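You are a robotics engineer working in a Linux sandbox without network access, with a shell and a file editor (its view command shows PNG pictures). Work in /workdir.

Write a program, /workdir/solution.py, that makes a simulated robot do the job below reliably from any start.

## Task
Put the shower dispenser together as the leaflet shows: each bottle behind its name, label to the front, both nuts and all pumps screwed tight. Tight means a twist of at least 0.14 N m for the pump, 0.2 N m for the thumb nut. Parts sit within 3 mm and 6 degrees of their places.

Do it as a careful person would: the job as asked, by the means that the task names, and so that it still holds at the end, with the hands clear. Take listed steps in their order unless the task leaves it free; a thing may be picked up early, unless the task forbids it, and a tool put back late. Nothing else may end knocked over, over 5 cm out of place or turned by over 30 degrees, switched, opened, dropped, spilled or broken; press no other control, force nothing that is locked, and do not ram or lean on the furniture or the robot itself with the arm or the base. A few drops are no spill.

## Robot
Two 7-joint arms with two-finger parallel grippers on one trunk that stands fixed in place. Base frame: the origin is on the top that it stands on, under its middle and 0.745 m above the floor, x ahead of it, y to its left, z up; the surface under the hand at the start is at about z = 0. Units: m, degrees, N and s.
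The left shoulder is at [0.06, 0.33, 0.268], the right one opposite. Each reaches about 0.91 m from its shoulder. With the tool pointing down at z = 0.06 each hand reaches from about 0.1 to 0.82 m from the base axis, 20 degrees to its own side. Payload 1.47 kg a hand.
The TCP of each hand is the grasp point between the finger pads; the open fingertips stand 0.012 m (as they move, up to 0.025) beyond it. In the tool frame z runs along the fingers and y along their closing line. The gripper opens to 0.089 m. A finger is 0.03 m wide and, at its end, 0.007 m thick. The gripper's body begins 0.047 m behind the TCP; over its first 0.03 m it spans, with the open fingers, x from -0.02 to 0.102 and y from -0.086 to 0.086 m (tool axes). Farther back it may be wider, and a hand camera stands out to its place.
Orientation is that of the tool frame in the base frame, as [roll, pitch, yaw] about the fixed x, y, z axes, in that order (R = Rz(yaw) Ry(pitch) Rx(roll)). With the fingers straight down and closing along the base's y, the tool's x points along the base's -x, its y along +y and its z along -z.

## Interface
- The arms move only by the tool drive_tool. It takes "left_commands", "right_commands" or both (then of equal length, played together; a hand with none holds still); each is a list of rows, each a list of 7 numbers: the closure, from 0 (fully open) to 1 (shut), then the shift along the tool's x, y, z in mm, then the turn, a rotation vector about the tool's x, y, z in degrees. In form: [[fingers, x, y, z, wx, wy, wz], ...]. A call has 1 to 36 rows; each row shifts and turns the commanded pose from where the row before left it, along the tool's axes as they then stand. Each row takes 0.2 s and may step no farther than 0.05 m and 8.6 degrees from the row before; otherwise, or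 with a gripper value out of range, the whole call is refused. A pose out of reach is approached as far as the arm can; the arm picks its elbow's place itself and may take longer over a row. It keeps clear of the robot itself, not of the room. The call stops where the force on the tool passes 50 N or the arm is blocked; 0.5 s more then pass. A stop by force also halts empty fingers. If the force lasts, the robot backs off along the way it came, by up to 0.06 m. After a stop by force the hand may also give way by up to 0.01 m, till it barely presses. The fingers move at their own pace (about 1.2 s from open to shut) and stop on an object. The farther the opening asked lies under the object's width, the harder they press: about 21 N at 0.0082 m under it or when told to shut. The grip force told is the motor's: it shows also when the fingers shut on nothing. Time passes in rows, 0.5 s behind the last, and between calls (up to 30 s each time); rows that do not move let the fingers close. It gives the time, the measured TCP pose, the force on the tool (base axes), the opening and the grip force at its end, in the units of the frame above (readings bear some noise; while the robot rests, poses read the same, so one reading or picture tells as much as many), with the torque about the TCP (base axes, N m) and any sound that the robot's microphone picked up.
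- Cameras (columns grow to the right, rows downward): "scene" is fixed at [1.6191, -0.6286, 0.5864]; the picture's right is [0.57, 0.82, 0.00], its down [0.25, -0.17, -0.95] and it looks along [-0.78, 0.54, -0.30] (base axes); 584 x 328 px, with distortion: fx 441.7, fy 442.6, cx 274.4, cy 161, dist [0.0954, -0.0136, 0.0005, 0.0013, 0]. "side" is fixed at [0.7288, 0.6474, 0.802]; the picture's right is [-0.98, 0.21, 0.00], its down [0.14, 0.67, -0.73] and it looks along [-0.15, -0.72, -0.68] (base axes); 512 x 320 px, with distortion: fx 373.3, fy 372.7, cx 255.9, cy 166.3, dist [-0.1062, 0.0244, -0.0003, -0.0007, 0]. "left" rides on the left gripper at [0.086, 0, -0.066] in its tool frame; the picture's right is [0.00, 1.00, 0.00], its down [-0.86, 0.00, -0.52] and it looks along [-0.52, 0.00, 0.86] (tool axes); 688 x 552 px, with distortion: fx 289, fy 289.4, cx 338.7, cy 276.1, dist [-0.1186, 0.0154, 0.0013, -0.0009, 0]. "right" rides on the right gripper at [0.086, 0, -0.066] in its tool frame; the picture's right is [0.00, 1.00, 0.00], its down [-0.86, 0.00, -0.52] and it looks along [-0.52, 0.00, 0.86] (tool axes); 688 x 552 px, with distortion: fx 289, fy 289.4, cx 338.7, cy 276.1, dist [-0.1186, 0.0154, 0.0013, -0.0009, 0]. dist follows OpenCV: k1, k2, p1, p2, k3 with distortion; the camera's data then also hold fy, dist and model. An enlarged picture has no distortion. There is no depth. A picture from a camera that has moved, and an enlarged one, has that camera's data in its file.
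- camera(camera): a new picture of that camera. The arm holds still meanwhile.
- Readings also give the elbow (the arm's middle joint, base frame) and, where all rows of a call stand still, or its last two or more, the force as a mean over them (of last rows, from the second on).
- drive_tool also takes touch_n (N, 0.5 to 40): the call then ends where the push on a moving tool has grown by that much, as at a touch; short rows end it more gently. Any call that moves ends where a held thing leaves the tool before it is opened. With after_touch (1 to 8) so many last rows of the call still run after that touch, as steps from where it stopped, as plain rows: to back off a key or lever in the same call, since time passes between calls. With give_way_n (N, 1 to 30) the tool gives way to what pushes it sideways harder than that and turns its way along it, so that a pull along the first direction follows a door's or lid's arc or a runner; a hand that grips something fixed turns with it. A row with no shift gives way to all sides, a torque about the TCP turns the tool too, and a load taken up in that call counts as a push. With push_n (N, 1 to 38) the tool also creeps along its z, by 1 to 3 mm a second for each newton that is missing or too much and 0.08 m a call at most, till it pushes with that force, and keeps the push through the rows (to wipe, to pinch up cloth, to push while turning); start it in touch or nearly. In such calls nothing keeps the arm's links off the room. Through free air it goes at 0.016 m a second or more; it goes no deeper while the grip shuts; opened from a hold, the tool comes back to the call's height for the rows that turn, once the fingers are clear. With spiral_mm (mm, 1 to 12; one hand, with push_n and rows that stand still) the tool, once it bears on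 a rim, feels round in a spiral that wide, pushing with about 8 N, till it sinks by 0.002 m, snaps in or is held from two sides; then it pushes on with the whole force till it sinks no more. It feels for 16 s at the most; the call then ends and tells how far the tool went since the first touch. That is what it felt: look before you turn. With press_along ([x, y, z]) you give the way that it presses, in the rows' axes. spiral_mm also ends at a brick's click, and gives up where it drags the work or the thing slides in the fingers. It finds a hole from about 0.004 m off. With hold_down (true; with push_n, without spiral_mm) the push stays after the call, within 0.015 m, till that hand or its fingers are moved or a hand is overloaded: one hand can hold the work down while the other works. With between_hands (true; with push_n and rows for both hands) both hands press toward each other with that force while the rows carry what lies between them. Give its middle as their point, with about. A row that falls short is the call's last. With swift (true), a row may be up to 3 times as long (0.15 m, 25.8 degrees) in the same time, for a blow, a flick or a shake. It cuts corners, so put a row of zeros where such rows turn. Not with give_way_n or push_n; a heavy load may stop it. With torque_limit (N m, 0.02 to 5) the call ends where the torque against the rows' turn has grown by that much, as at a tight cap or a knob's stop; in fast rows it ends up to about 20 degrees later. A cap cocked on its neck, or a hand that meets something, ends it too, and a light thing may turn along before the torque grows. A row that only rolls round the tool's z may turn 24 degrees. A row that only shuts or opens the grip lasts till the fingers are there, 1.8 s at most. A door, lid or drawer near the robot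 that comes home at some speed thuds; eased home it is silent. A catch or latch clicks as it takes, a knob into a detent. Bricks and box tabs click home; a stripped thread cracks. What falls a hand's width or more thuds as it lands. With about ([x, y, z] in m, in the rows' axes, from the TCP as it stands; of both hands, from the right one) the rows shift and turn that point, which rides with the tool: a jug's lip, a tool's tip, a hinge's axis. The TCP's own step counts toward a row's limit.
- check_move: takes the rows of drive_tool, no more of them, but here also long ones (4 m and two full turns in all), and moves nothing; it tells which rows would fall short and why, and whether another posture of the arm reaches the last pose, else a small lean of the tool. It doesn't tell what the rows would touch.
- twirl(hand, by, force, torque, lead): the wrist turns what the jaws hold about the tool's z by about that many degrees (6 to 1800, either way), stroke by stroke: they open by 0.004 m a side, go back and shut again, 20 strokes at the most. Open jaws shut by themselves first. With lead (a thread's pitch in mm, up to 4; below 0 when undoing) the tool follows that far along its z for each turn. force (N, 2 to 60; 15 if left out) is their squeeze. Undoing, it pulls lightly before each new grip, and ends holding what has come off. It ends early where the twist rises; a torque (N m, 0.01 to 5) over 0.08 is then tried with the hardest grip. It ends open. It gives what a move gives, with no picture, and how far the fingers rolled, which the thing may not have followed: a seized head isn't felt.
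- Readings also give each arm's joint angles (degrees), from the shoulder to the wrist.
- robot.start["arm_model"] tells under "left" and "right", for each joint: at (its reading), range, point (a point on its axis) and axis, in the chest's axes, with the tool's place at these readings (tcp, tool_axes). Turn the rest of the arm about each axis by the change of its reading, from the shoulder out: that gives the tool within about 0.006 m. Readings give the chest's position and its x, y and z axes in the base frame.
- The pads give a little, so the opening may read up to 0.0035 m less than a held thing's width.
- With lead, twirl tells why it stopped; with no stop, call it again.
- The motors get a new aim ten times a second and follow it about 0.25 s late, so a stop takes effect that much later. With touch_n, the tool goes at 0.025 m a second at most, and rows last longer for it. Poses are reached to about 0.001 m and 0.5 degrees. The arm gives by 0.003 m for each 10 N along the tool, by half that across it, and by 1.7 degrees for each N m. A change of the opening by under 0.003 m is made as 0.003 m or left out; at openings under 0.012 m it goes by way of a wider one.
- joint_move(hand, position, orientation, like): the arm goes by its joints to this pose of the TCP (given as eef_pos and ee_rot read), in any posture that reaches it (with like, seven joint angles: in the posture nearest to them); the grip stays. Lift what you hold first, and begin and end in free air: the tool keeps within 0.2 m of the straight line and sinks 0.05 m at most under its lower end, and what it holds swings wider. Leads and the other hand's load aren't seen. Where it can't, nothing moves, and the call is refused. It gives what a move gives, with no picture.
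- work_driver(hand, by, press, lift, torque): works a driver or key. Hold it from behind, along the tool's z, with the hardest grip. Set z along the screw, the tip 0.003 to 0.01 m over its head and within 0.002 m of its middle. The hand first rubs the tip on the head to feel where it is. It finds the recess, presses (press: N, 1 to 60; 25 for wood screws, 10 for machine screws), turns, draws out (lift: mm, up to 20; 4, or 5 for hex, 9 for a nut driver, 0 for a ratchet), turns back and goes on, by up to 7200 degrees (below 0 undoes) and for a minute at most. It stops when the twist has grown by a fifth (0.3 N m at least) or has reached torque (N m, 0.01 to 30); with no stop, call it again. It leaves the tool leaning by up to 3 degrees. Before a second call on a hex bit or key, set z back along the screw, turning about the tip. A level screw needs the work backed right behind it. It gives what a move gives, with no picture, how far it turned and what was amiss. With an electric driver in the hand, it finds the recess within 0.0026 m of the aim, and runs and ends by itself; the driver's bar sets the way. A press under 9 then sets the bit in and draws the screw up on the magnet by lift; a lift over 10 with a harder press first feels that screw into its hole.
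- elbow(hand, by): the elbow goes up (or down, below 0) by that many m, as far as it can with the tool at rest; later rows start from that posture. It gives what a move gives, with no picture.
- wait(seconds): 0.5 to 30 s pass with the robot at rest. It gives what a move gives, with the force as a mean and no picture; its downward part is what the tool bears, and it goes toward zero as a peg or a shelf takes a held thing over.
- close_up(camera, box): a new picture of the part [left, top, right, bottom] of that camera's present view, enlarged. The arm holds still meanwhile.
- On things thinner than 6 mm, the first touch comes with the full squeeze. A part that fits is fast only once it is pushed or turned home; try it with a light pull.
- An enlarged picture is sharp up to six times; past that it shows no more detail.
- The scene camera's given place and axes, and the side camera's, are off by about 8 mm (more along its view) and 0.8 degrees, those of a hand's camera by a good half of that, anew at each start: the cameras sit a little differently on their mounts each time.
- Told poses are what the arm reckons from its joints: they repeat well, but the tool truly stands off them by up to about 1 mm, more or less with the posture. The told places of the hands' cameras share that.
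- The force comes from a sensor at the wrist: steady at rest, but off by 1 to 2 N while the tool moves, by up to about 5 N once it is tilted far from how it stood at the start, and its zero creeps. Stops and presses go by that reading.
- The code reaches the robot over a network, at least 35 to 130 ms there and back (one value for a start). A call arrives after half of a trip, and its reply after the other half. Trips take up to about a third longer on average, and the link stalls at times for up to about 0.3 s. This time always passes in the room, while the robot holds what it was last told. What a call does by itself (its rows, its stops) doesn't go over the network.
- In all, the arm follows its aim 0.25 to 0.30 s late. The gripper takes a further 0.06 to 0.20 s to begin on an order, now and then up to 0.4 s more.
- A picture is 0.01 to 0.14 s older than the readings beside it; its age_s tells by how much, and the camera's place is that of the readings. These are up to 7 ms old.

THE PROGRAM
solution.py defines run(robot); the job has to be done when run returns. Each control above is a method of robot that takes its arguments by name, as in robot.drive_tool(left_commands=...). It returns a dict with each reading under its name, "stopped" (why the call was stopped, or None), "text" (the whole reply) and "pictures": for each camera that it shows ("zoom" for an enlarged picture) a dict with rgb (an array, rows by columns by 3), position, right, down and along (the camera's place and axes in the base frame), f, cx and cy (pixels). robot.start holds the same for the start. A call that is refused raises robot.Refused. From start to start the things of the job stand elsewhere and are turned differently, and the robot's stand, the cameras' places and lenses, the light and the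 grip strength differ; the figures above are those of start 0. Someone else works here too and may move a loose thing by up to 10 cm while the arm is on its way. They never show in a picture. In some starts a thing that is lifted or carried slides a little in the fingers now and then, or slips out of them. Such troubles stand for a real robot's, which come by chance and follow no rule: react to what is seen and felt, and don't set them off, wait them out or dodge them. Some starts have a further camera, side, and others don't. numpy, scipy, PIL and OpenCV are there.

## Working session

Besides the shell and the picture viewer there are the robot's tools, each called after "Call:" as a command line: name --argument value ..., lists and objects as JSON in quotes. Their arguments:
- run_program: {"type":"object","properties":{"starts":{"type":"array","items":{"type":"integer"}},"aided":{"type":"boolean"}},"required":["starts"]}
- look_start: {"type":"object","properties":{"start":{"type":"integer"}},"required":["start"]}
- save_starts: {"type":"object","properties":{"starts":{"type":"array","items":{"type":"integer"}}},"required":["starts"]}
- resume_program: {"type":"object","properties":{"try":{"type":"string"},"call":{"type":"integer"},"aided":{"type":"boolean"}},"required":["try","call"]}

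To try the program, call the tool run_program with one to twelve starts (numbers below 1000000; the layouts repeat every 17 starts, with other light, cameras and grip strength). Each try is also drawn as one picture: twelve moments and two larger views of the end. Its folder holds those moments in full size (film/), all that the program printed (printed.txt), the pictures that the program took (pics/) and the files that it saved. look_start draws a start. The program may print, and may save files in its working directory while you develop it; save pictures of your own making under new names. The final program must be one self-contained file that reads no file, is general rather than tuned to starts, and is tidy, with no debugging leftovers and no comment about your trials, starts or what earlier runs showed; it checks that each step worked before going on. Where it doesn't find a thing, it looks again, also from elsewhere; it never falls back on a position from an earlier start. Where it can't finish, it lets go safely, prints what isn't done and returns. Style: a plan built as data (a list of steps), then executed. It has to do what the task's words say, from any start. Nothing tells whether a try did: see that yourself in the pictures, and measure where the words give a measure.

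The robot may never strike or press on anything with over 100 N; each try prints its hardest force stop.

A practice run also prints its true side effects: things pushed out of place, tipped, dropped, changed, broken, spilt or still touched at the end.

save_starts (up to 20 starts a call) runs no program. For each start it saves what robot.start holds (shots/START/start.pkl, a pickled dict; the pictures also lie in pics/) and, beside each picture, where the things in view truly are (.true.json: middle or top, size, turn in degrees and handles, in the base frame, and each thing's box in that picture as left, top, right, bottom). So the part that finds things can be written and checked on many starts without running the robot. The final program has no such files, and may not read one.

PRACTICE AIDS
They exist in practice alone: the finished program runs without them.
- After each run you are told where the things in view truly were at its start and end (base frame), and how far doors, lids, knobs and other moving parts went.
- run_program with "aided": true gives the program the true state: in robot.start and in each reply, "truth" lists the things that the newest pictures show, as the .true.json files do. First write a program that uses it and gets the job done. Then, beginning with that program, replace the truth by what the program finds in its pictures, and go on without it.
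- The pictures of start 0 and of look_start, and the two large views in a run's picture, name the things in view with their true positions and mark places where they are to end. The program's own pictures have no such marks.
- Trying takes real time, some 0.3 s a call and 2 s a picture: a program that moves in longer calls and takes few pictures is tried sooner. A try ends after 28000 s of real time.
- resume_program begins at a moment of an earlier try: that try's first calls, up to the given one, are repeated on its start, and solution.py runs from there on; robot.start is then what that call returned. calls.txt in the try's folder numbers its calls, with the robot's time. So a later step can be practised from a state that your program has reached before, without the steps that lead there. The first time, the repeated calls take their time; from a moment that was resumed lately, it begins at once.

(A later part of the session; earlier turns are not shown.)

```bash
cd /workdir && cat src/e_bench.py
```

```text
# ---------------------------------------------------------------- where everything is

BOTTLES = {"shampoo bottle": "orange", "shower gel bottle": "green", "hand soap bottle": "blue"}
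NUTS = ("thumb nut 1", "thumb nut 2")
PUMPS = ("pump 1", "pump 2", "pump 3")

LEVEL = (0.01, 0.01, 0.0005, 0, 0, 8)
STANDING = (0.01, 0.01, 0.003, 0, 0, 8)
FREE = (0.01, 0.01, 0.01, 8, 8, 8)
ON_MOUNT = (0.005, 0.005, 0.005, 0.5, 0.5, 0.5)
RECKONED = (0.001, 0.001, 0, 0, 0, 0)
IN_FINGERS = (0.0015, 0.0015, 0.006, 1.5, 1.5, 1.5)

LYING = (0.01, 0.01, 0.002, 2, 2, 8)
SETTLED = (0.002, 0.002, 0.0005, 1, 1, 3)
ZOOMS = {"bottle": 1, "bar": 1, "nut": 3, "pump": 2}


def yaws(step, span=360, spin=0, tip=0):
    """Rotation vectors of a part that is spun about its axis, tipped over, and turned to each yaw."""
    angles = [(yaw, tip, spin) for yaw in range(0, span, step)]
    return Rotation.from_euler("ZYZ", angles, degrees=True).as_rotvec(degrees=True)


# The ways in which each kind comes to rest, the proper one first: its heart's height over the board, and its turns.
NUT_TIPS = {0: 0.009, 180: 0.007, 90: NUT_RADIUS, 42: 0.0114}
RESTS = {
    "bottle": [(0.06, yaws(15, 90)), (BOTTLE_HALF, yaws(15, tip=90))],
    "bar": [(BAR_REST + 0.005, yaws(5, 180)), (0.005, yaws(5, 180))],
    "nut": [(height, yaws(30 if tip % 180 else 360, tip=tip)) for tip, height in NUT_TIPS.items()],
    "pump": [(RACK_TOP + 0.015, yaws(20)), (0.016, yaws(20, spin=60, tip=90)), (0.016, yaws(20, spin=-60, tip=90))],
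}


def upside_down(height):
    return pose((0, 0, height), (180, 0, 0))


def heart(part):
    return apply(part.frame, HEARTS[part.kind])


def fallen(part):
    return part.kind != "bar" and tilt(part.frame) > 25


def overturned(part):
    return part.kind == "nut" and tilt(part.frame) > 135


def nut_on_end(part):
    return part.kind == "nut" and abs(part.frame[2, 2]) > 0.9


def underside(kind, frame):
    """The height of a part's lowest point."""
    tube_end = [ring(TUBE_RADIUS, -TUBE_LENGTH)] * (kind == "pump")
    return apply(frame, np.vstack(SHAPES[kind].pieces + tube_end))[:, 2].min()


def resting(kind, frame):
    """A pose of the same attitude that has the part's heart over the origin and its lowest point at its height."""
    return pose(-np.r_[apply(frame, HEARTS[kind])[:2], underside(kind, frame)]) @ frame


def freedom_of(part):
    """How a fit may move a part that is taken to be at rest."""
    if part.kind == "nut" and abs(underside("nut", part.frame) - BOARD_TOP) < 0.001:
        return LEVEL
    return LYING if tilt(part.frame) > 2 else STANDING


def cameras_of(views):
    """What a fit may change in the places of the cameras that took these views."""
    return {body: spread for view in views for body, spread in ((view.lens, ON_MOUNT), (view.offset, RECKONED))}


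def nut_at_rest(frame):
    """The nearest pose in which a nut can lie on the board."""
    tip = min(NUT_TIPS, key=lambda tip: abs(tip - tilt(frame)))
    spot = np.r_[apply(frame, HEARTS["nut"])[:2], BOARD_TOP]
    return upright(spot, bearing(frame[:3, 2])) @ resting("nut", pose(turn=(0, tip, 0)))


def push_from(frame):
    """The level shift that takes the tube of a pump in this pose right through under the rack."""
    return pose(frame[:3, 2] * (-0.068, -0.068, 0))


def turn_to_nozzle(pump, views):
    """Spin a pump's frame to where the views show something narrow and black stand out from its body."""
    spins, shown = poses(np.zeros(3), yaws(5)), 0
    probes = at_each(spins, pairs(np.linspace(0.018, 0.03, 4), (0,), 0.035))
    for view in views:
        eye, pixels = apply(inverse(pump.frame), view.frame[:3, 3]), view.pixels(apply(pump.frame, probes))
        aside = (pixels[:, -1:] - pixels[:, :1]) @ [[0, 1], [-1, 0]]
        aside *= 0.008 * view.focal / norm(eye) / (np.linalg.norm(aside, axis=2, keepdims=True) + 1e-9)
        left, middle, right = (sample(view.map(pump.colour), pixels + side * aside) for side in (-1, 0, 1))
        seen = ~PUMP_BODY.blocks(eye, probes.reshape(-1, 3), 9).reshape(middle.shape) * sample(view.clear, pixels)
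        shown += seen * (np.clip(middle - np.maximum(left, right), 0, 0.3) + 0.2 * np.clip(middle - 0.45, -0.15, 0.2))
    pump.frame = pump.frame @ spins[np.argmax(shown.sum(axis=1))]


class Bench:
    """What is known of the holder and the parts; a part that is lost has no frame."""

    def __init__(self):
        self.holder = Part("holder", "holder", "black")
        self.rack = Part("rack", "rack", "wood")
        self.parts = {name: Part(name, "bottle", colour) for name, colour in BOTTLES.items()}
        self.parts["locking bar"] = Part("locking bar", "bar", "steel")
        self.parts.update({name: Part(name, "nut", "brass") for name in NUTS})
        self.parts.update({name: Part(name, "pump", "black") for name in PUMPS})
        self.pockets, self.fitted, self.fixtures, self.leaflet = {}, set(), [], []
        self.holder_in_doubt = False

    @property
    def known(self):
        return [part for part in (self.holder, *self.parts.values()) if part.frame is not None]

    @property
    def scene(self):
        return self.known + [self.rack] * (self.rack.frame is not None)

    def obstacles(self, without=None):
        if not self.fixtures:
            return [Box(np.eye(4), (-1, -1, -0.1), (1, 1, 0.27))]
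        parts = [part for part in self.scene if part is not without]
        return self.fixtures + [box for part in parts for box in solids(part.kind, part.frame)]

    def spot_holder(self, views):
        """The holder's rough pose, front and back not told apart, or None."""
        spots = pairs(np.arange(0.15, 0.85, 0.015), np.arange(-0.6, 0.6, 0.015), BOARD_TOP + HEARTS["holder"][2])
        best, found = 0.45, None
        for frame in candidates(views, self.holder, spots, yaws(10, 180), (0.008, 0.008, 0, 0, 0, 5), 4):
            for view in views:
                trial = replace(self.holder, frame=frame)
                match = fit([view], {trial: LEVEL}, reaches=(10, 8, 5, 3))[trial]
                match *= in_sight(view, apply(trial.frame, PROBES["holder"][0]), []).mean()
                if match > best:
                    best, found = match, trial.frame
        return found

    def calibrate(self, views):
        """Learn each camera's colours and true place from the holder, and read its name plates."""
        board = apply(self.holder.frame, pairs((-0.075, -0.065, 0.065, 0.08, 0.095), np.linspace(-0.13, 0.13, 27), 0))
        for lens in {view.lens for view in views}:
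            lens.board = np.median(np.vstack([sample(view.rgb, view.pixels(board))[in_sight(view, board, [])]
                                              for view in views if view.lens is lens] + [lens.board]), axis=0)
        return self.align(views) > 0.75 and self.read_plates(views)

    def align(self, views):
        """Fit the holder and the cameras to the views together; gives the share of its edges that match."""
        for reaches in ((12, 8, 5), (4, 3, 2, 2)):
            match = fit(views, {self.holder: LEVEL, **cameras_of(views)}, reaches=reaches)
            for view in views:
                view.renew()
        return match[self.holder]

    def read_plates(self, views):
        """The name plates mark the holder's front, and each has the colour of its bottle."""
        readings, face = [], block((0.0315, -0.024, 0.018), (0.0315, 0.024, 0.026), 0.004)
        for frame in (self.holder.frame, self.holder.frame @ pose(turn=(0, 0, 180))):
            facing = [view for view in views if apply(inverse(frame), view.frame[:3, 3])[0] > 0.06]
            plates = [apply(frame, face + (0, y, 0)) for y in POCKET_YS]
            for names in permutations(BOTTLES) if facing else ():
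                shown = [max(sample(view.map(BOTTLES[name]), view.pixels(plate)).mean() for view in facing)
                         for name, plate in zip(names, plates)]
                readings.append((np.mean(shown), frame, names))
        shown, frame, names = max(readings, key=lambda reading: reading[0], default=(-1, None, None))
        if shown < 0.1:
            return False
        self.holder.frame, self.pockets = frame, dict(zip(names, POCKET_YS))
        return True

    def note_fixtures(self, views):
        """The table, the board and the leaflet. Unless that is seen standing, all behind the board counts as taken."""
        frame, leaflet = self.holder.frame, Part("leaflet", "leaflet", "pale")
        spots = pairs(np.arange(0.1, 0.8, 0.02), np.arange(-0.5, 0.5, 0.02), 0.118)
        turns, spread = yaws(10, tip=-LEAFLET_LEAN), (0.015, 0.015, 0, 0, 0, 4)
        for leaflet.frame in candidates(views, leaflet, spots, turns, spread, 3):
            if fit(views, {leaflet: LEVEL}, [self.holder], reaches=(20, 12, 8, 5, 3))[leaflet] > 0.72:
                self.leaflet = solids("leaflet", leaflet.frame)
                break
        table, board = Box(frame, (-1, -1, -0.1), (1, 1, -BOARD_TOP)), Box(frame, (-0.1, -0.36, -0.1), (0.19, 0.36, 0))
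        behind = [Box(frame, (-0.5, -0.27, 0), (x, 0.4, z)) for x, z in ((-0.125, 0.2), (-0.19, 0.28))]
        self.fixtures = [table, board, *(self.leaflet or behind)]

    def spots(self, part, heights):
        """Places where the part's heart may be, away from other things of its colour."""
        step = 0.012 if part.kind == "bottle" else 0.006
        grid = np.meshgrid(np.arange(-0.2, 0.28, step), np.arange(-0.5, 0.5, step), heights)
        spots = apply(self.holder.frame, np.stack(grid, axis=-1).reshape(-1, 3))
        for other in self.known:
            if other is not part and other.colour == part.colour:
                for box in solids(other.kind, other.frame):
                    spots = spots[box.distance(spots) > 0.01]
        return spots

    def best_fit(self, part, views, frames, sure, spread=None):
        """Fit the part from each of the poses; gives how well the best one does, and where it ends."""
        best = (0, None)
        for frame in frames:
            trial = replace(part, frame=frame)
            if part.kind == "bar" and tilt(frame) > 90:
                trial.frame = frame @ upside_down(BAR_THICK)
            if part.kind == "bottle":
                self.turn_to_label(trial, views)
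            freedom = {trial: spread or freedom_of(trial)}
            if part.kind == "pump":
                fit(views, freedom, self.scene, reaches=(8, 5))
                turn_to_nozzle(trial, views)
            score = fit(views, freedom, self.scene)[trial]
            if score > sure - 0.5 and not any(other.kind == part.kind and norm(heart(other) - heart(trial)) < 0.015
                                              for other in self.known):
                best = max(best, (score + likeness(views, trial, trial.frame[None], self.scene)[0], trial.frame),
                           key=lambda result: result[0])
        return best

    def find(self, part, views, hints=(), any_rest=False, sure=1.05):
        """Search the views for a part that stands or, if allowed for, has fallen; tells whether it was found."""
        part.frame, frames = None, list(hints)
        if not views:
            return False
        spread = (0.005, 0.005, 0, 0, 0, 3 if part.kind == "bar" else 10)
        for height, turns in RESTS[part.kind][:None if any_rest else 1]:
            frames += candidates(views, part, self.spots(part, height), turns, spread, 3 if any_rest else 6)
        score, frame = self.best_fit(part, views, frames, sure)
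        if any_rest:
            frames = [frame] * (frame is not None)
            if score < 1.5:
                spots, turns = self.spots(part, np.arange(0, 0.16, 0.008)), Rotation.random(500, random_state=0)
                frames += candidates(views, part, spots, turns.as_rotvec(degrees=True), (0.005,) * 3 + (12,) * 3, 8)
            askew = self.best_fit(part, views, frames, sure, FREE)
            if part.kind == "nut" and askew[0] and -0.004 < underside("nut", askew[1]) - BOARD_TOP < 0.009:
                askew = self.best_fit(part, views, [nut_at_rest(askew[1])], sure)
            if askew[0] > score + 0.05:
                score, frame = askew
        part.frame = frame if score > sure else None
        return score > sure

    def turn_to_label(self, bottle, views):
        """Turn a bottle's frame to the face that most likely bears the label; gives that face's lead, and the faces
        by likelihood. Grazing views count for little, as the glossy faces then mirror their surroundings."""
        faces, evidence = bottle.frame @ poses(np.zeros(3), yaws(90)), np.zeros(4)
        others = [other for other in self.known if other.name != bottle.name]
        for (index, face), view in product(enumerate(faces), views):
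            label = apply(face, block((BOTTLE_HALF, -0.012, 0.045), (BOTTLE_HALF, 0.012, 0.075), 0.008))
            way, seen = view.frame[:3, 3] - label.mean(axis=0), in_sight(view, label, others)
            slant = way @ face[:3, 0] / norm(way)
            if slant > 0.22 and seen.mean() > 0.5:
                pale, own = (sample(view.map(colour), view.pixels(label[seen])) for colour in ("pale", bottle.colour))
                evidence[index] += np.clip(np.median(pale - own) - 0.3, -0.7, 0.7) * (slant - 0.18)
        order = np.argsort(-evidence, kind="stable")
        bottle.frame = faces[order[0]]
        return evidence[order[0]] - evidence[order[1]], faces[order]

    def settle(self, views):
        """Fit the cameras and everything found to all the views at once, and note where the parts are kept."""
        spreads = {part: LEVEL if part.kind != "pump" else STANDING for part in self.known}
        fit(views, {**spreads, **cameras_of(views)}, self.known, reaches=(3, 2, 2))
        for names, axis in ((NUTS, 1), (PUMPS, 0)):
            frames = sorted((self.parts[name].frame for name in names),
                            key=lambda frame: (inverse(self.holder.frame) @ frame)[axis, 3])
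            for name, frame in zip(names, frames):
                self.parts[name].frame = frame
        for part in self.parts.values():
            part.home = part.frame
        first, _, last = (self.parts[name].frame[:3, 3] for name in PUMPS)
        self.rack.frame = upright((first + last) / 2 - UP * RACK_TOP, bearing(last - first) + 90)
        self.fixtures += solids("bar rest", self.parts["locking bar"].home)

    def lose(self, part, where=None):
        part.last_seen, part.frame = part.frame if where is None else where, None
        self.fitted.discard(part)

    def recheck(self, part, views, spread=None):
        """Fit a part afresh from where it should be; gives the share of its edges that match."""
        trial, others = replace(part), [other for other in self.scene if other is not part]
        match = fit(views, {trial: spread or (LEVEL if tilt(part.frame) < 2 else SETTLED)}, others)[trial]
        part.frame = trial.frame if match > 0.35 else part.frame
        return match

    def disturbed(self, part, views):
        """The loose parts round this one that the views do not show where they were."""
        return [other for other in self.known[1:] if other is not part and other not in self.fitted
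                and norm((heart(other) - heart(part))[:2]) < 0.16 and self.recheck(other, views) < 0.4]

    def move_holder(self, frame):
        for part in self.fitted:
            part.frame = frame @ inverse(self.holder.frame) @ part.frame
        self.holder.frame = frame

    def follow_holder(self, views):
        """Take up a small shift of the holder, as these views see it."""
        trial, parts = replace(self.holder), self.known[1:]
        match = fit(views, {trial: (0.002, 0.002, 0.0003, 0, 0, 0.4)}, parts, reaches=(5, 3, 2))[trial]
        if match > 0.6:
            self.move_holder(trial.frame)
        elif match < 0.45 and sum(len(Edges(view, trial, parts, 2).points) for view in views) > 40:
            self.holder_in_doubt = True
            raise Setback("the holder is not where it was seen")

    def regain_holder(self, views):
        """Find the holder again after it has been moved."""
        for frame in (self.holder.frame, self.spot_holder(views)):
            if frame is None:
                continue
            if abs(wrap(heading(frame) - heading(self.holder.frame))) > 90:
                frame = frame @ pose(turn=(0, 0, 180))
            trial, before = replace(self.holder, frame=frame), self.holder.frame
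            self.move_holder(frame)
            self.holder_in_doubt = fit(views, {trial: LEVEL}, self.known[1:])[trial] < 0.65
            self.move_holder(before if self.holder_in_doubt else trial.frame)
            if not self.holder_in_doubt:
                return
        raise Setback("the holder is not to be found")

    def in_fingers(self, part, view, tool):
        """Fit a held part, which may have slid along the fingers."""
        trials = [replace(part, frame=pose(tool[:3, 2] * slide) @ part.frame)
                  for slide in (0, 0.003, -0.003, 0.006, 0.009, 0.012)]
        matches = [fit([view], {trial: IN_FINGERS}, reaches=(8, 6, 4, 3, 2))[trial] for trial in trials]
        best = int(np.argmax(np.array(matches) - 0.01 * np.arange(len(trials))))
        if matches[best] > 0.45:
            part.frame = trials[best].frame

    def bottle_under(self, pump):
        pocket = POCKET_YS[PUMPS.index(pump.name)]
        return next(self.parts[name] for name, y in self.pockets.items() if y == pocket)

    def follow_neck(self, pump, view):
        """A bottle has some play in its pocket, so see where the neck for this pump is."""
        bottle = self.bottle_under(pump)
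        neck = replace(bottle, kind="neck")
        others = [other for other in self.known if other is not bottle]
        if fit([view], {neck: (0.002, 0.002, 0.0005, 0, 0, 0)}, others, reaches=(6, 4, 3, 2))[neck] > 0.5:
            bottle.frame = neck.frame

    def goal(self, part):
        """Where a part belongs; for a nut or a pump, where it rests on the start of its thread."""
        holder = self.holder.frame
        if part.kind == "bottle":
            return holder @ pose((0, self.pockets[part.name], BASE_TOP))
        if part.kind == "bar":
            return holder @ pose((0, 0, POST_TOP))
        thread = THREADS[part.kind]
        if part.kind == "nut":
            return holder @ pose((0, POST_YS[NUTS.index(part.name)], POST_TOP + BAR_THICK + thread.depth))
        seat = apply(self.bottle_under(part).frame, (0, 0, COLLAR_SEAT + thread.depth))
        return upright(seat, heading(holder) + wrap(thread.travel + 4))

    def in_place(self, part):
        miss = inverse(self.goal(part)) @ part.frame
        depth = THREADS[part.kind].depth if part.kind in THREADS else 0
        turn = wrap(2 * heading(miss)) / 2 if part.kind == "bar" else heading(miss)
        return (norm(miss[:2, 3]) < 0.004 and -depth - 0.003 < miss[2, 3] < 0.003 and tilt(miss) < 5
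                and (abs(turn) < 8 or part.kind == "nut" or part.screwed > 0))

    def screwed_down(self, part):
        height = part.frame[2, 3] - self.goal(part)[2, 3] + THREADS[part.kind].depth
        return self.in_place(part) and height < 0.0025

    def under_rack(self, part):
        if part.kind != "nut" or self.rack.frame is None:
            return False
        x, y, z = apply(inverse(self.rack.frame), heart(part))
        return abs(x) < RACK_HALF + NUT_RADIUS and RACK_ENDS[0] < y < RACK_ENDS[1] and z < RACK_SHELF

    def pushing_places(self, pump, nut):
        """Poses of a nearly level pump whose tube, just outside the rack, points at the nut under it."""
        x, y, _ = apply(inverse(self.rack.frame), heart(nut))
        self.lose(nut)
        boxes, places = self.obstacles(without=pump), []
        for side, slant, spin in product((1, -1), (0, 20, -20, 40, -40), (0, 180)):
            way = (RACK_HALF + 0.008 - side * x) / np.cos(np.radians(slant))
            tip = self.rack.frame @ upright((x, y, 0.009), slant + 90 - 90 * side) @ pose((way, 0, 0), (0, 77, 0))
            start = tip @ upright((0, 0, TUBE_LENGTH), spin)
            points = np.vstack([apply(frame, outline("pump")) for frame in (start, push_from(start) @ start)])
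            places += [start] * (clearance(points, boxes) > 0.002)
        return places

    def free_spots(self, part):
        """Bare places on the board, the nearest to the part first."""
        spots = apply(self.holder.frame, pairs(np.arange(-0.05, 0.16, 0.04), np.arange(-0.32, 0.22, 0.04), 0))
        boxes = self.obstacles(without=part)
        room = np.array(list(product(*[np.linspace(-0.04, 0.04, 5)] * 2, (0.008, 0.015, 0.03, 0.06, 0.1))))
        spots = [spot for spot in spots if clearance(room + spot, boxes) > 0.005]
        return [pose(spot) for spot in sorted(spots, key=lambda spot: norm(spot - heart(part)))]

    def next_places(self, part):
        """Where the part is to go next: to its goal or, if it has fallen, somewhere to stand."""
        if not fallen(part):
            return [self.goal(part)]
        return [self.goal(part), part.home] if part.kind == "pump" else self.free_spots(part)[:3]

    def resting_places(self, part):
        """Poses that have room for the part in the attitude in which it rests now."""
        if part.kind in ("bar", "pump") and not fallen(part):
            return [part.home]
        boxes, places = self.obstacles(without=part), []
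        for spot, turn in product(self.free_spots(part), (0,) if nut_on_end(part) else range(0, 360, 30)):
            frame = spot @ pose(turn=(0, 0, turn)) @ resting(part.kind, part.frame)
            points = apply(frame, outline(part.kind))
            points[:, 2] = np.maximum(points[:, 2], BOARD_TOP + 0.02)
            places += [frame] * (clearance(points, boxes) > 0.012)
        return places
```

```bash
cd /workdir && sed -n 1,330p src/f_hands.py
```

```text
# ---------------------------------------------------------------- picking up and setting down

@dataclass(frozen=True)
class Handle:
    """How a kind of part is gripped, and the heights over its seat that matter when it is set down."""
    width: float
    play: float
    lowest: float
    lowest_aslant: float
    lined_up: float
    first_touch: float
    slack: float
    spiral_mm: float


HANDLES = {
    "bottle": Handle(2 * NECK_RADIUS, 0.026, 0.1065, 0.107, 0.050, 0.032, 0.006, 3),
    "bar": Handle(2 * BAR_HALF[0], 0.012, -0.004, 0, 0.045, 0.032, 0.008, 3),
    "nut": Handle(2 * NUT_RADIUS, 0.017, 0.003, 0.001, 0.030, 0.013, 0.0035, 3),
    "pump": Handle(2 * COLLAR_RADIUS, 0.016, 0.0035, -0.003, 0.125, 0.012, 0.003, 4),
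}
ALL_ROUND = tuple(range(-180, 180, 15))
GRIP_YAWS = {"bottle": ALL_ROUND, "bar": (-90, 90), "nut": ALL_ROUND, "pump": (0, 180)}
LEANS = (0, 10, -10, 20, -20, 30, -30)

# Further places by which a lying part can be shifted, each with the width there.
SPARE_GRIPS = {
    "bottle": [((0, 0, z), 2 * BOTTLE_HALF) for z in (0.025, 0.055, 0.085)],
    "pump": [((0, 0, z), TUBE_RADIUS + BARREL_RADIUS) for z in np.arange(-0.08, -0.015, 0.01)],
}
PARKING = {"left": np.array([0.28, 0.30, 0.42]), "right": np.array([0.30, -0.42, 0.40])}
LOOKING_HEIGHT = 0.32
EASY = 5

# Where the hand passes, as steps back along the fingers and up from its grip.
WAY_IN = ((0, 0), (0.02, 0), (0.05, 0), (0.075, 0), (0.075, 0.05))
PICK_PATH = (*WAY_IN, (0, 0.03), (0, 0.06), (0, 0.1))
SHIFT_PATH = (*WAY_IN, (0.025, 0.03), (0.025, 0.06))
PLACE_PATH = ((0, 0), (0, 0.03), (0.06, 0))


def hold_of(kind, yaw, lean=0.0, aslant=False):
    """The tool's pose in the frame of the part that it holds."""
    handle, angle = HANDLES[kind], np.radians(lean)
    height = (handle.lowest_aslant if aslant else handle.lowest) + 0.008 * np.cos(angle) + 0.015 * abs(np.sin(angle))
    return tool_pose((0, 0, height), yaw, (0, lean, 0)) @ pose((0, 0, 0.008 - fingertip_reach(handle.width)))


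def holds_of(part, shifting):
    """Ways to hold a part as it rests: how awkward each is, the hold, and the width between the fingers."""
    kind, width = part.kind, HANDLES[part.kind].width
    if not fallen(part):
        # A pump that leans on something is taken with the near ends of the pads.
        offsets = (0, 0.009, -0.009) if kind == "pump" and tilt(part.frame) > 5 else (0,)
        for yaw, lean, offset in product(GRIP_YAWS[kind], LEANS, offsets):
            awkward = abs(lean) / 7 + (yaw / 50) ** 2 * (kind == "bottle") + 100 * abs(offset)
            yield awkward, pose((offset, 0, 0)) @ hold_of(kind, yaw, lean), width
    elif overturned(part):
        for yaw, lean in product(ALL_ROUND, LEANS if shifting else (60,)):
            yield 0, upside_down(NUT_HEIGHT) @ hold_of(kind, yaw, lean, aslant=True), width
    else:
        for roll, slant, side in product((0, 20, -20), (30, 45, 60, 75, 90), (0, 1)):
            hold = hold_of(kind, bearing(part.frame[2]) + roll + 180 * side, slant * (2 * side - 1), aslant=True)
            yield abs(roll) / 12 + (kind == "nut" and slant == 45), hold, width
    if shifting:
        yield from {"nut": pinches, "bar": bar_holds}.get(kind, spare_holds)(part)


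def spare_holds(part):
    """Holds that are good only for shifting a lying bottle or pump out of a tight place."""
    kind, into, lengthwise = part.kind, inverse(part.frame), part.frame[:3, 2]
    if abs(lengthwise[2]) < (0.65 if kind == "pump" else 0.4):
        rolls = (0,) if kind == "bottle" else (0, 8, -8, 16, -16)
        for (point, width), turn, lean, roll in product(SPARE_GRIPS[kind], (0, 180), range(-35, 36, 5), rolls):
            tool = tool_pose(apply(part.frame, point), bearing(lengthwise) + turn, (roll, lean, 0))
            if kind == "pump" and np.abs(apply(inverse(into @ tool), ring(COLLAR_RADIUS, 0))[:, 0]).min() < 0.019:
                continue
            awkward = 1 + 15 * norm(np.subtract(point, HEARTS[kind])) + abs(roll) / 12 + abs(lean) / 40
            yield awkward, into @ backed(tool, fingertip_reach(width) - 0.006), width


def bar_holds(bar):
    """Holds for shifting the bar: across an end, or by the strip beside a hole, with a fingertip's corner in it."""
    ends = product((0,), (-0.115, 0.115), range(-35, 36, 10), (2 * BAR_HALF[0],))
    strips = product((-0.0175, 0.0175), POCKET_YS, (-45, -35, -27, 27, 35, 45), (0.009,))
    for (x, y, lean, width), yaw, roll in product([*ends, *strips], GRIP_YAWS["bar"], range(-15, 16, 3)):
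        corner = (0.0125 * np.sign(lean * abs(x)), 0, -fingertip_reach(width) - 0.001)
        hold = tool_pose((x, y, 0), yaw, (roll, 0, 0)) @ pose(turn=(0, lean, 0)) @ pose(corner)
        hold = off_the_floor(bar, off_the_floor(bar, hold, width), width + HANDLES["bar"].play)
        bite = BAR_THICK - apply(hold, fingertips(width))[::2, 2].reshape(3, 2).min(axis=0).max()
        if bite > 0.003:
            yield 4 + 20 * abs(y) + abs(lean) / 40 - 700 * min(bite, 0.005), hold, width


def pinches(nut):
    """Holds for shifting a nut. The pads' leading corners reach close to a wall, and a little way under a shelf."""
    body = apply(nut.frame, np.vstack(SHAPES["nut"].pieces))
    for turn, lean, aside in product(ALL_ROUND, (-40, -32, -24, -12, -1, 1, 12, 24, 32), (0, 0.007, 0.013, 0.018)):
        tool = tool_pose(heart(nut), bearing(nut.frame[:3, 2]) + turn, (0, lean, 0))
        across = apply(inverse(tool), body)[:, 1]
        width, askew = np.ptp(across), abs(np.sin(np.radians(2 * turn))) * (not nut_on_end(nut))
        tool = tool @ pose((-np.sign(lean) * aside - 0.006 * np.tan(np.radians(lean)), across.min() + width / 2, 0))
        awkward = 1 + 3 * askew + abs(lean) / 40 + (aside / 0.006) ** 2
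        yield awkward, inverse(nut.frame) @ backed(tool, fingertip_reach(width) - 0.006), round(width, 3)


def off_the_floor(part, hold, width):
    """The hold, raised as far as the fingertips need to clear what the part lies on."""
    floor = max(underside(part.kind, part.frame), 0)
    if not fallen(part):
        floor = min(floor, BOARD_TOP)
    tips = apply(part.frame @ hold, fingertips(width))
    return inverse(part.frame) @ raised(part.frame @ hold, max(0, floor + 0.001 - tips[:, 2].min()))


@cache
def hand_above_tips(opening):
    points = hand_points(opening)
    return points[points[:, 2] < fingertip_reach(opening) - 0.012]


def backed(tool, distance):
    return tool @ pose((0, 0, -distance))


@dataclass
class Grasp:
    part: Part
    arm: Arm
    hold: np.ndarray
    width: float
    goal: np.ndarray
    cost: float
    origin: np.ndarray = None

    @property
    def place(self):
        return self.goal @ self.hold

    @property
    def height(self):
        """How far the load still is above its goal."""
        return self.arm.position[2] - self.place[2, 3]

    @property
    def firm(self):
        return max(self.width - 0.005, 0.001) < self.arm.opening < self.width + 0.005

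    @property
    def opening(self):
        return self.width + HANDLES[self.part.kind].play


class Hands:
    """The two arms; one works while the other is parked."""

    def __init__(self, link, bench):
        self.bench = bench
        self.arms = [Arm(link, "right"), Arm(link, "left")]
        self.grasp, self.failed_picks = None, []
        # The obstacles' boxes are oversize; as a last resort a hand that feels its way may cut into them this far.
        self.leeway = 0.0

    def use(self, arm):
        for other in self.arms:
            if other is not arm:
                self.park(other)

    def park(self, arm):
        spot = PARKING[arm.name]
        if norm(arm.position - spot) > 0.02:
            self.travel(arm, tool_pose(spot, arm.azimuth(spot)))

    def nearest(self, spot):
        """The arm that reaches this spot at ease, by preference the one already at work."""
        return max(self.arms, key=lambda arm: min(arm.spare_reach(tool_pose(spot, 0)), 0.05)
                   + 0.2 * min(arm.side * spot[1], -0.05) - 0.01 * norm(arm.position - spot))

    def own_body(self, arm, parked=False):
        """Rough boxes round the trunk and the other hand."""
        other = next(other for other in self.arms if other is not arm)
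        tool = tool_pose(PARKING[other.name], other.azimuth(PARKING[other.name])) if parked else other.tool
        return [Box(np.eye(4), (-0.1, -0.05, 0), (0.125, 0.05, 0.6)), Box(tool, (-0.07, -0.1, -0.5), (0.12, 0.1, 0.03))]

    def obstacles(self, arm, without=None, parked=False):
        return self.bench.obstacles(without) + self.own_body(arm, parked)

    def travel(self, arm, target):
        """Rise enough to clear everything, cross over and come down. High, far or sharply turning moves
        go by the joints, which keeps the elbow up; with a load, only the turning ones do."""
        points, load = hand_points(max(arm.opening, FULL_OPENING * (1 - arm.closure))), self.grasp
        if load:
            points = np.vstack([points, apply(inverse(load.hold), outline(load.part.kind))])
        things, body = self.bench.obstacles(load and load.part), self.own_body(arm)
        start, best = arm.aim, (-np.inf, 0, [])
        turning = max(leant(start), leant(target)) > 35 and norm(turn_of(inverse(start) @ target)) > 20
        high, far = start[2, 3] > LOOKING_HEIGHT - 0.01, norm((target - start)[:2, 3]) > 0.15
        by_joints = turning or (not load and (high or far or arm.strayed))
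        lowest = min(start[2, 3], target[2, 3], 0.36)
        if by_joints:
            lowest = 0.36 if load and load.part.kind != "nut" else LOOKING_HEIGHT
        for height in np.arange(lowest, 0.40, 0.015):
            first, last = (arm.within_reach(raised(tool, max(0, height - tool[2, 3]))) for tool in (start, target))
            legs = [first, *arm.detour(first, last), last]
            passing = [apply(tool, points) for tool in arm.sweep(legs[1:], first) or [last]]
            room, elbow_room = (min(clearance(cloud, boxes, 0.015) for cloud in passing) for boxes in (things, body))
            # The arm keeps clear of the robot by itself, so that counts for less.
            if room + elbow_room / 10 > best[0] + 0.001:
                best = (room + elbow_room / 10, room, legs)
            if min(room, elbow_room) > 0.014:
                break
        _, room, legs = best
        if room < 0:
            raise Setback(f"the {arm.name} hand finds no free way")
        pace = {"speed": 0.15} if load else {"speed": 0.3, "brisk": True}
        if not by_joints:
            arm.move(*legs, *[target] * bool(load), **pace)
        else:
            try:
                arm.move(legs[0], **pace)
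            except Setback:
                if load or arm.position[2] < 0.28:
                    raise
            if load:
                arm.swing(arm.within_reach(tool_pose(legs[-1][:3, 3], tool_yaw(legs[-1]))))
            arm.swing(legs[-1])
        if not arm.stands_at(target):
            arm.move(target, speed=0.15 if load else 0.2)

    def look_around(self, centre, arm=None, back=0.07, stagger=0.0, zoom=1):
        """Views of a spot from four sides, from above everything. Stands that are staggered
        to the left and right tell a turn of the lens from a turn of what it sees."""
        spot = np.r_[centre[:2], LOOKING_HEIGHT]
        arm, views = arm or self.nearest(spot), []
        for turn in np.array([-135, -45, 45, 135]) * (-1 if arm.wrist_turn(arm.aim) > 0 else 1):
            stand = apply(upright(spot, arm.azimuth(spot) + turn), (back, 0, 0))
            stand[1] += stagger if turn % 180 < 90 else -stagger
            tool = arm.within_reach(tool_pose(stand, arm.azimuth(stand) + turn))
            views += self.look_from([(arm, tool)], centre, zoom)
        return views

    def look_from(self, stands, at, zoom):
        """The view, as a list, from the first of these arms and poses that is free and in reach."""
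        for arm, tool in stands:
            points = apply(tool, hand_points(FULL_OPENING))
            if arm.reaches(tool) and clearance(points, self.obstacles(arm, parked=True)) > 0.012:
                self.use(arm)
                arm.set_opening(FULL_OPENING)
                with suppress(Refusal):
                    self.travel(arm, tool)
                    return [arm.look(at, zoom)]
        return []

    def look_at_front(self, frame, eye, leans, zoom=1):
        """The view, as a list, of a frame's origin from a place in front of it."""
        eye = apply(frame, eye)
        arms = sorted(self.arms, key=lambda arm: -arm.side * frame[1, 3])
        stands = [(arm, tool_pose(eye, heading(frame) + turn, (0, lean, 0)) @ pose(-CAMERA))
                  for lean, turn, arm in product(leans, (0, 35, -35), arms)]
        return self.look_from([stand for stand in stands if self.nearness_to_leaflet(*stand) < 2], frame[:3, 3], zoom)

    def look_under(self, centre, zoom=1):
        """Views of a spot from low down on either side of the rack."""
        sides = [upright(centre, heading(self.bench.rack.frame) + turn) for turn in (-160, 160, 20, -20)]
        return [view for side in sides for view in self.look_at_front(side, (0.28, 0, 0.255), (0, -20), zoom)]

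    def nearness_to_leaflet(self, arm, tool):
        """A long reach lowers the upper arm toward its top edge; an outward one swings the shoulder's housing at it."""
        room = clearance(arm.upper_arm_axis(tool), self.bench.leaflet, 0.072)
        return 120 * (0.072 - room) + max(0, arm.side * bearing(arm.wrist(tool)) - 25) / 10

    def likeness_to_failures(self, arm, pick):
        """A pick that has failed is not tried in just the same way again."""
        changes = [inverse(failed) @ pick for other, failed in self.failed_picks if other is arm]
        return sum(4 / (1 + 50 * norm(change[:3, 3]) + norm(turn_of(change)) / 10) for change in changes)

    def options(self, part, goals, shifting_holds):
        """Each grasp that has both the part and one of the goals in reach."""
        lying, righting = fallen(part), fallen(part) and not shifting_holds
        turns = range(0, 360, 30) if righting else (0, 180) if part.kind == "bar" else (0,)
        for (awkward, hold, width), arm in product(shifting_holds or holds_of(part, shifting=False), self.arms):
            hold, setting = off_the_floor(part, hold, width), np.eye(4)
            pick = part.frame @ hold
            if leant(pick) > 66 or not (arm.reaches(pick) and arm.reaches(raised(pick, 0.15))):
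                continue
            if righting and overturned(part):
                # One hold cannot turn a nut right over, so it is first laid on its side.
                setting = resting("nut", tool_pose((0, 0, 0), 0, (0, -30, 0)) @ inverse(hold))
            awkward += 4 * max(0, -arm.side * pick[1, 3]) + self.likeness_to_failures(arm, pick)
            for (rank, goal), turn in product(enumerate(goals), turns):
                if part.kind == "nut" and not lying and not shifting_holds:
                    goal = upright(goal[:3, 3], arm.azimuth(goal[:3, 3]) - tool_yaw(hold))
                grasp = Grasp(part, arm, hold, width, goal @ pose(turn=(0, 0, turn)) @ setting, awkward + 0.1 * rank)
                place = grasp.place
                if leant(place) < 66 and arm.reaches(place) and arm.reaches(raised(place, 0.13)):
                    spare = min(map(arm.spare_reach, (pick, raised(pick, 0.15), place, raised(place, 0.13))))
                    grasp.cost += 60 * max(0, (0.06 if righting else 0.02) - spare)
                    grasp.cost += abs(wrap(tool_yaw(place) - tool_yaw(pick))) / 180
                    for tool in (pick, place):
                        grasp.cost += (arm.wrist_turn(tool) / 170) ** 2 + lying * (leant(tool) / 50) ** 2
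                        grasp.cost += self.nearness_to_leaflet(arm, tool)
                    yield grasp

    def best_grasp(self, part, goals, shifting_holds=(), limit=np.inf):
        """The least awkward grasp that leaves hand and arm room where the part is and where it goes, or None."""
        boxes = {arm: self.obstacles(arm, part, parked=True) for arm in self.arms}
        best, rooms = None, {}

        def room_along(grasp, tool, path):
            arm, key = grasp.arm, (grasp.arm, tool.tobytes())
            if key not in rooms:
                rooms[key] = clearance(arm.forearm_points(tool), boxes[arm], 0.012)
                for back, up in path:
                    if rooms[key] > 0.002:
                        points = apply(raised(backed(tool, back), up), hand_above_tips(grasp.opening))
                        leeway = self.leeway * (back < 0.06 and path is not PLACE_PATH)
                        rooms[key] = min(rooms[key], clearance(points, boxes[arm], rooms[key]) + leeway)
            return rooms[key]

        for grasp in sorted(self.options(part, goals, shifting_holds), key=lambda grasp: grasp.cost):
            if grasp.cost >= limit:
                break
            pick = part.frame @ grasp.hold
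            room = room_along(grasp, pick, SHIFT_PATH if shifting_holds else PICK_PATH)
            if room > 0.002:
                room = min(room, room_along(grasp, grasp.place, PLACE_PATH))
                stubbed = clearance(apply(pick, fingertips(grasp.opening)), boxes[grasp.arm]) < -0.001
                grasp.cost += (0.012 - room) * 400 + 12 * stubbed
```

```bash
cd /workdir && sed -n 331,520p src/f_hands.py; cat src/g_job.py | sed -n 1,160p
```

```text
            if room > 0.002 and grasp.cost < limit:
                best, limit = grasp, grasp.cost
        return best

    def shifting_grasp(self, part, limit):
        """A grasp that shifts the part to where its next move is less awkward than the limit, or toward there."""
        def usable(way):
            hold = way[1]
            return self.best_grasp(part, [backed(part.frame @ hold, 0.025) @ inverse(hold)], [way])

        holds = list(islice(filter(usable, sorted(holds_of(part, shifting=True), key=lambda way: way[0])), 100))
        if not holds:
            return None
        rests, places, better = part.frame, self.bench.resting_places(part), []
        for frame in places:
            part.frame = frame
            trial = self.best_grasp(part, self.bench.next_places(part)[:2], limit=limit)
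            better += [(trial.cost, frame)] if trial else []
            if sum(cost < EASY - 1 for cost, _ in better) == 8:
                break
        part.frame = rests
        if not better:
            return None
        goals = [frame for _, frame in sorted(better, key=lambda place: place[0])[:12]]

        def way_left(frame):
            return norm((frame - goals[0])[:2, 3])

        places.sort(key=way_left)
        halfway = [frame for frame in places if way_left(frame) < way_left(rests) - 0.08]
        for choice in (goals, halfway, places if limit == np.inf else []):
            grasp = self.best_grasp(part, choice[::len(choice) // 60 + 1], holds)
            if grasp:
                return grasp
        return None

    def take(self, grasp):
        """Pick the part up from where it is seen to be just before."""
        part, arm, expected = grasp.part, grasp.arm, grasp.part.frame
        self.failed_picks.append((arm, part.frame @ grasp.hold))
        self.use(arm)
        arm.set_opening(grasp.opening)
        self.travel(arm, backed(part.frame @ grasp.hold, 0.075))
        match = self.bench.recheck(part, [arm.look()])
        if norm(part.frame[:3, 3] - expected[:3, 3]) > 0.008 or match < (0.62 if part.last_seen is None else 0.35):
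            self.bench.lose(part)
            raise Setback(f"the {part.name} is not where it was seen")
        pick = part.frame @ grasp.hold
        arm.move(backed(pick, 0.07))
        unloaded = arm.read("contact_force")[2]
        if arm.approach(pick, touch=5) and norm(arm.position - pick[:3, 3]) > 0.005:
            self.bench.lose(part)
            raise Setback(f"the fingers met something on the way to the {part.name}")
        arm.grip()
        if not grasp.firm:
            self.bench.lose(part)
            raise Setback(f"the fingers did not close on the {part.name}")
        across = apply(inverse(arm.tool), heart(part))[1]
        grasp.origin, grasp.hold = part.frame, inverse(part.frame) @ arm.tool @ pose((0, across, 0))
        if part.kind in THREADS and not fallen(part) and part.frame[2, 3] > BOARD_TOP + POST_TOP:
            self.free_from_thread(grasp, unloaded)
        self.grasp = grasp
        self.bench.fitted.discard(part)

    def free_from_thread(self, grasp, unloaded):
        """A part that has caught on its thread comes off only when it is turned back to the start and then pulled."""
        arm, axis = grasp.arm, pose(grasp.part.frame[:3, 3])
        turned_back = axis @ pose(turn=(0, 0, 24)) @ inverse(axis) @ arm.aim
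        arm.drive(arm.rows_through([turned_back], 0.02, 15), torque_limit=0.1)
        arm.drive(arm.rows_through([raised(arm.aim, 0.01)], 0.002, 15) + [np.zeros(6)] * 3)
        if arm.read("contact_force")[2] < unloaded - 2:
            arm.move(raised(arm.aim, -0.01), speed=0.02)
            self.bench.lose(grasp.part)
            raise Setback(f"{grasp.part.name} does not come off its thread")

    def keep_hold(self):
        """Make sure that the load is still in the fingers, and note where it is."""
        grasp = self.grasp
        grasp.part.frame = grasp.arm.tool @ inverse(grasp.hold)
        if not grasp.firm:
            raise Setback(f"the {grasp.part.name} slipped out of the fingers")

    def draw_out(self):
        """Draw the load sideways from under whatever would be in the way of lifting the hand or the load."""
        grasp, arm = self.grasp, self.grasp.arm
        boxes, heights = self.bench.obstacles(grasp.part), np.arange(0, 0.15, 0.015)
        hand = np.vstack([apply(raised(arm.aim, height), hand_above_tips(grasp.width)) for height in heights])
        load = np.vstack([apply(raised(grasp.part.frame, height), outline(grasp.part.kind)) for height in heights[2:]])
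        shifts = np.vstack([np.zeros(3), *[ring(radius, 0.002, 12) for radius in (0.01, 0.02, 0.03, 0.04)]])
        for swept, shift in product((np.vstack([hand, load]), hand), shifts):
            if clearance(swept + shift, boxes) > 0.002:
                arm.approach(pose(shift) @ arm.aim, touch=5)
                return
        if arm.approach(raised(arm.aim, 0.12), touch=8):
            raise Setback(f"the {grasp.part.name} cannot be lifted from where it lies")

    def carry(self):
        """Lift the load clear and bring it over its goal."""
        grasp = self.grasp
        arm, kind = grasp.arm, grasp.part.kind
        standing_pump = kind == "pump" and not fallen(grasp.part)
        if fallen(grasp.part) or kind == "nut":
            self.draw_out()
        arm.move(raised(arm.aim, TUBE_LENGTH + 0.015 if standing_pump else 0.03), speed=0.08)
        self.keep_hold()
        self.travel(arm, raised(grasp.place, HANDLES[kind].lined_up))

    def look_at_load(self):
        """See how the load now sits in the fingers; returns the view."""
        grasp = self.grasp
        self.keep_hold()
        view = grasp.arm.look()
        self.bench.in_fingers(grasp.part, view, grasp.arm.tool)
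        grasp.hold = inverse(grasp.part.frame) @ grasp.arm.tool
        return view

    def thread_tube(self, height):
        """Feel a pump's tube into the opening under it, then let the collar down to this height over its seat."""
        grasp, arm = self.grasp, self.grasp.arm
        for aside in ((0, 0), (0.006, 0), (-0.006, 0), (0, 0.006), (0, -0.006), (0.012, 0), (-0.012, 0)):
            place = pose(upright((0, 0, 0), tool_yaw(grasp.place))[:3, :2] @ aside) @ grasp.place
            arm.move(raised(place, TUBE_LENGTH + 0.014), speed=0.08)
            touched = (arm.approach(raised(place, TUBE_LENGTH - 0.008), touch=2)
                       or arm.approach(raised(grasp.place, height), touch=5))
            self.keep_hold()
            if not touched:
                return
            arm.move(raised(arm.aim, 0.008))
        raise Setback(f"the tube of {grasp.part.name} does not go in")

    def lower(self, feel=True):
        """Set the load down by touch; tells whether it reached its goal."""
        grasp, arm = self.grasp, self.grasp.arm
        handle = HANDLES[grasp.part.kind]
        arm.move(raised(grasp.place, handle.first_touch), speed=0.08)
        arm.approach(raised(grasp.place, -0.004), touch=3, speed=0.015)
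        self.keep_hold()
        while feel and grasp.height > handle.slack:
            before, downward = grasp.height, arm.aim[:3, :3].T @ -UP
            arm.drive([np.zeros(6)] * 3, push_n=4, spiral_mm=handle.spiral_mm, press_along=downward.tolist())
            self.keep_hold()
            feel = grasp.height < before - 0.002
        return grasp.height < handle.slack

    def push_with_tube(self):
        """Bring the held pump to its goal, push its tube gently ahead from there, and draw it back."""
        grasp, arm = self.grasp, self.grasp.arm
        self.carry()
        self.look_at_load()
        arm.approach(grasp.place, touch=3)
        start = arm.aim
        arm.approach(push_from(grasp.goal) @ start, touch=4, speed=0.015)
        arm.move(start, speed=0.05)
        self.keep_hold()

    def release(self):
        grasp, arm = self.grasp, self.grasp.arm
        grasp.part.frame, self.grasp, self.failed_picks, self.leeway = grasp.goal, None, [], 0.0
        arm.grip(grasp.width + 0.012)
        arm.move(backed(arm.aim, 0.03), arm.within_reach(backed(arm.aim, 0.06)))

    def set_aside(self, goal):
        """Bring the load to a plain standing place and leave it there."""
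        grasp = self.grasp
        grasp.goal = goal
        self.carry()
        self.look_at_load()
        if grasp.part.kind == "pump" and tilt(goal) < 25:
            self.thread_tube(0.016)
        self.lower(feel=False)
        self.release()
        self.bench.lose(grasp.part)

    def let_go(self):
        """After a setback: put a load back, open the fingers and draw back."""
        grasp = self.grasp
        if grasp and grasp.firm:
            try:
                self.set_aside(grasp.origin if tilt(grasp.origin) < 25 else grasp.goal)
            except Setback:
                if self.grasp and grasp.firm:
                    grasp.arm.approach(raised(grasp.arm.aim, -grasp.arm.position[2]), touch=3)
        if self.grasp:
            self.bench.lose(grasp.part, grasp.arm.tool @ inverse(grasp.hold))
            self.grasp = None
        for arm in self.arms:
            if arm.closure > 0.9:
                arm.grip(arm.opening + 0.014)
            if arm.position[2] < 0.25:
                arm.drive(arm.rows_through([arm.within_reach(backed(arm.aim, 0.06))], 0.08, 30))


# ---------------------------------------------------------------- the job

STROKE = 270


class Job:
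    def __init__(self, robot):
        self.link = Link(robot)
        self.bench = Bench()
        self.hands = Hands(self.link, self.bench)
        self.views = [View(robot.start["pictures"][arm.name], arm) for arm in self.hands.arms
                      if arm.name in robot.start["pictures"]]
        self.overviews = cycle([(0.45, 0.0), (0.45, -0.25), (0.45, 0.25)])

    def find_holder(self):
        """Find the holder, and let both cameras learn their true places from it."""
        bench = self.bench
        views, self.views = self.views or self.hands.look_around(next(self.overviews)), []
        for view in views:
            view.lens.board = Lens().board * np.percentile(view.rgb[view.clear > 0], 65) / 125
            view.renew()
        rough, views = bench.spot_holder(views), []
        if rough is None:
            raise Setback("the holder is not in sight")
        for arm in self.hands.arms:
            arm.lens.frame, arm.offset.frame = np.eye(4), np.eye(4)
            views += self.hands.look_around(rough[:3, 3] + (0, 0.07 * arm.side, 0), arm, back=0.02, stagger=0.06)
        bench.holder.frame = bench.spot_holder(views)
        if bench.holder.frame is None or norm((bench.holder.frame - rough)[:3, 3]) > 0.04:
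            raise Setback("the holder is not where it seemed to be")
        if not bench.calibrate(views):
            raise Setback("the holder and its name plates are not seen clearly")
        bench.note_fixtures(views)
        self.views = views

    def find_parts(self):
        bench = self.bench
        for part in bench.parts.values():
            part.frame = None
        for names, side in ((PUMPS, 1), (BOTTLES, -1)):
            group = [bench.parts[name] for name in names]
            hints = [part.frame for part in group if bench.find(part, self.views)]
            spots = [hint[:3, 3] for hint in hints]
            views = self.hands.look_around(np.mean(spots or [apply(bench.holder.frame, (0, 0.25 * side, 0))], axis=0))
            self.views += views
            bench.align(self.views)
            for part in group:
                part.frame = None
            for part in group:
                bench.find(part, views, hints)
        for part in bench.parts.values():
            if part.frame is None and not bench.find(part, self.views):
                self.search(part)
            elif part.kind == "bottle":
                self.find_label(part, self.views)
        bench.settle(self.views)

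    def find_label(self, bottle, views):
        """Look at the faces of a standing bottle, the likeliest first, until it is clear which one bears the label."""
        lead, faces = self.bench.turn_to_label(bottle, views)
        for face in faces:
            if lead < 0.1:
                views = views + self.hands.look_at_front(face, (0.11, 0, 0.27), (0, 20, 35))
                lead, _ = self.bench.turn_to_label(bottle, views)
        if lead < 0.02:
            self.bench.lose(bottle)
            raise Setback(f"the label of the {bottle.name} is not to be found")

    def search(self, part):
        """Look for a part round where it was last, then over the whole board; returns the wide views that show it."""
        bench, hands = self.bench, self.hands
        if part.frame is not None:
            bench.lose(part)
        hints, looks = [], [(hands.look_around, apply(bench.holder.frame, (0.05, y, 0))) for y in (0, -0.25, 0.25)]
        if part.kind == "nut" and bench.rack.frame is not None:
            looks.insert(0, (hands.look_under, bench.rack.frame[:3, 3]))
        if part.last_seen is not None:
            hints = [part.last_seen, bench.goal(part)]
            looks.insert(0, (hands.look_around, part.last_seen[:3, 3]))
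        for look, centre in looks:
            views = look(centre)
            if not bench.find(part, views, hints, any_rest=True):
                continue
            zoom = ZOOMS[part.kind]
            if zoom > 1 or norm((heart(part) - centre)[:2]) > 0.06:
                closer = (hands.look_under(heart(part), zoom) if bench.under_rack(part)
                          else hands.look_around(heart(part), back=0.1, zoom=zoom))
                if not bench.find(part, showing(closer, part), [part.frame], any_rest=True, sure=0.95):
                    continue
                views += closer if zoom == 1 else []
            if part.kind == "bottle" and not fallen(part):
                self.find_label(part, views)
            return views
        raise Setback(f"the {part.name} is not to be found")

    def push_out(self, nut):
        """Borrow the nearest pump, and push a nut that no finger reaches out from under the rack with its tube."""
        bench, hands = self.bench, self.hands
        pump = min((bench.parts[name] for name in PUMPS), key=lambda pump: norm(pump.home[:3, 3] - heart(nut)))
        if pump.frame is None:
            self.search(pump)
        grasp = hands.best_grasp(pump, bench.pushing_places(pump, nut))
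        if not grasp:
            raise Setback(f"no hand can bring a tube under the rack to {nut.name}")
        hands.take(grasp)
        hands.push_with_tube()
        hands.set_aside(pump.home)
        self.search(pump)

    def grasp_for_goal(self, part):
        """A grasp that takes the part to its goal. One that is hemmed in or has fallen is first shifted or stood up."""
        bench, hands = self.bench, self.hands
        for _ in range(7):
            grasp = hands.best_grasp(part, bench.next_places(part))
            awkward = not grasp or (grasp.cost > EASY and (fallen(part) or len(hands.failed_picks) > 1))
            shift = awkward and hands.shifting_grasp(part, grasp.cost - 2 if grasp else np.inf)
            if grasp and not shift and not fallen(part):
                return grasp
            grasp = shift or grasp
            if grasp:
                hands.take(grasp)
                hands.set_aside(grasp.goal)
            else:
                hands.leeway = min(hands.leeway + 0.003, 0.006)
                if not bench.under_rack(part):
                    break
                self.push_out(part)
            self.search(part)
        bench.lose(part)
        raise Setback(f"no hand can get the {part.name} to its place")

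    def fit_part(self, name):
        """Bring a part to its place: a bottle into its pocket, the bar, a nut or a pump onto its thread."""
        bench, hands, part = self.bench, self.hands, self.bench.parts[name]
        if bench.holder_in_doubt:
            bench.regain_holder(hands.look_around(bench.holder.frame[:3, 3]))
        if part.frame is None:
            for other in bench.disturbed(part, self.search(part)):
                self.search(other)
        if not bench.in_place(part):
            grasp, part.screwed = self.grasp_for_goal(part), 0.0
            hands.take(grasp)
            hands.carry()
            self.seat(grasp)
            hands.release()
            self.check(part, grasp.arm, bench.in_place)
        bench.fitted.add(part)

    def seat(self, grasp):
        """Line the load up with its place, by sight, and set it down there."""
        bench, hands, part = self.bench, self.hands, grasp.part
        turn = pose(turn=(0, 0, heading(inverse(bench.goal(part)) @ grasp.goal)))
        for _ in range(3):
            bench.follow_holder([hands.look_at_load()])
            grasp.goal = bench.goal(part) @ turn
            if part.kind == "pump":
                if grasp.height > TUBE_LENGTH:
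                    hands.thread_tube(0.04)
```

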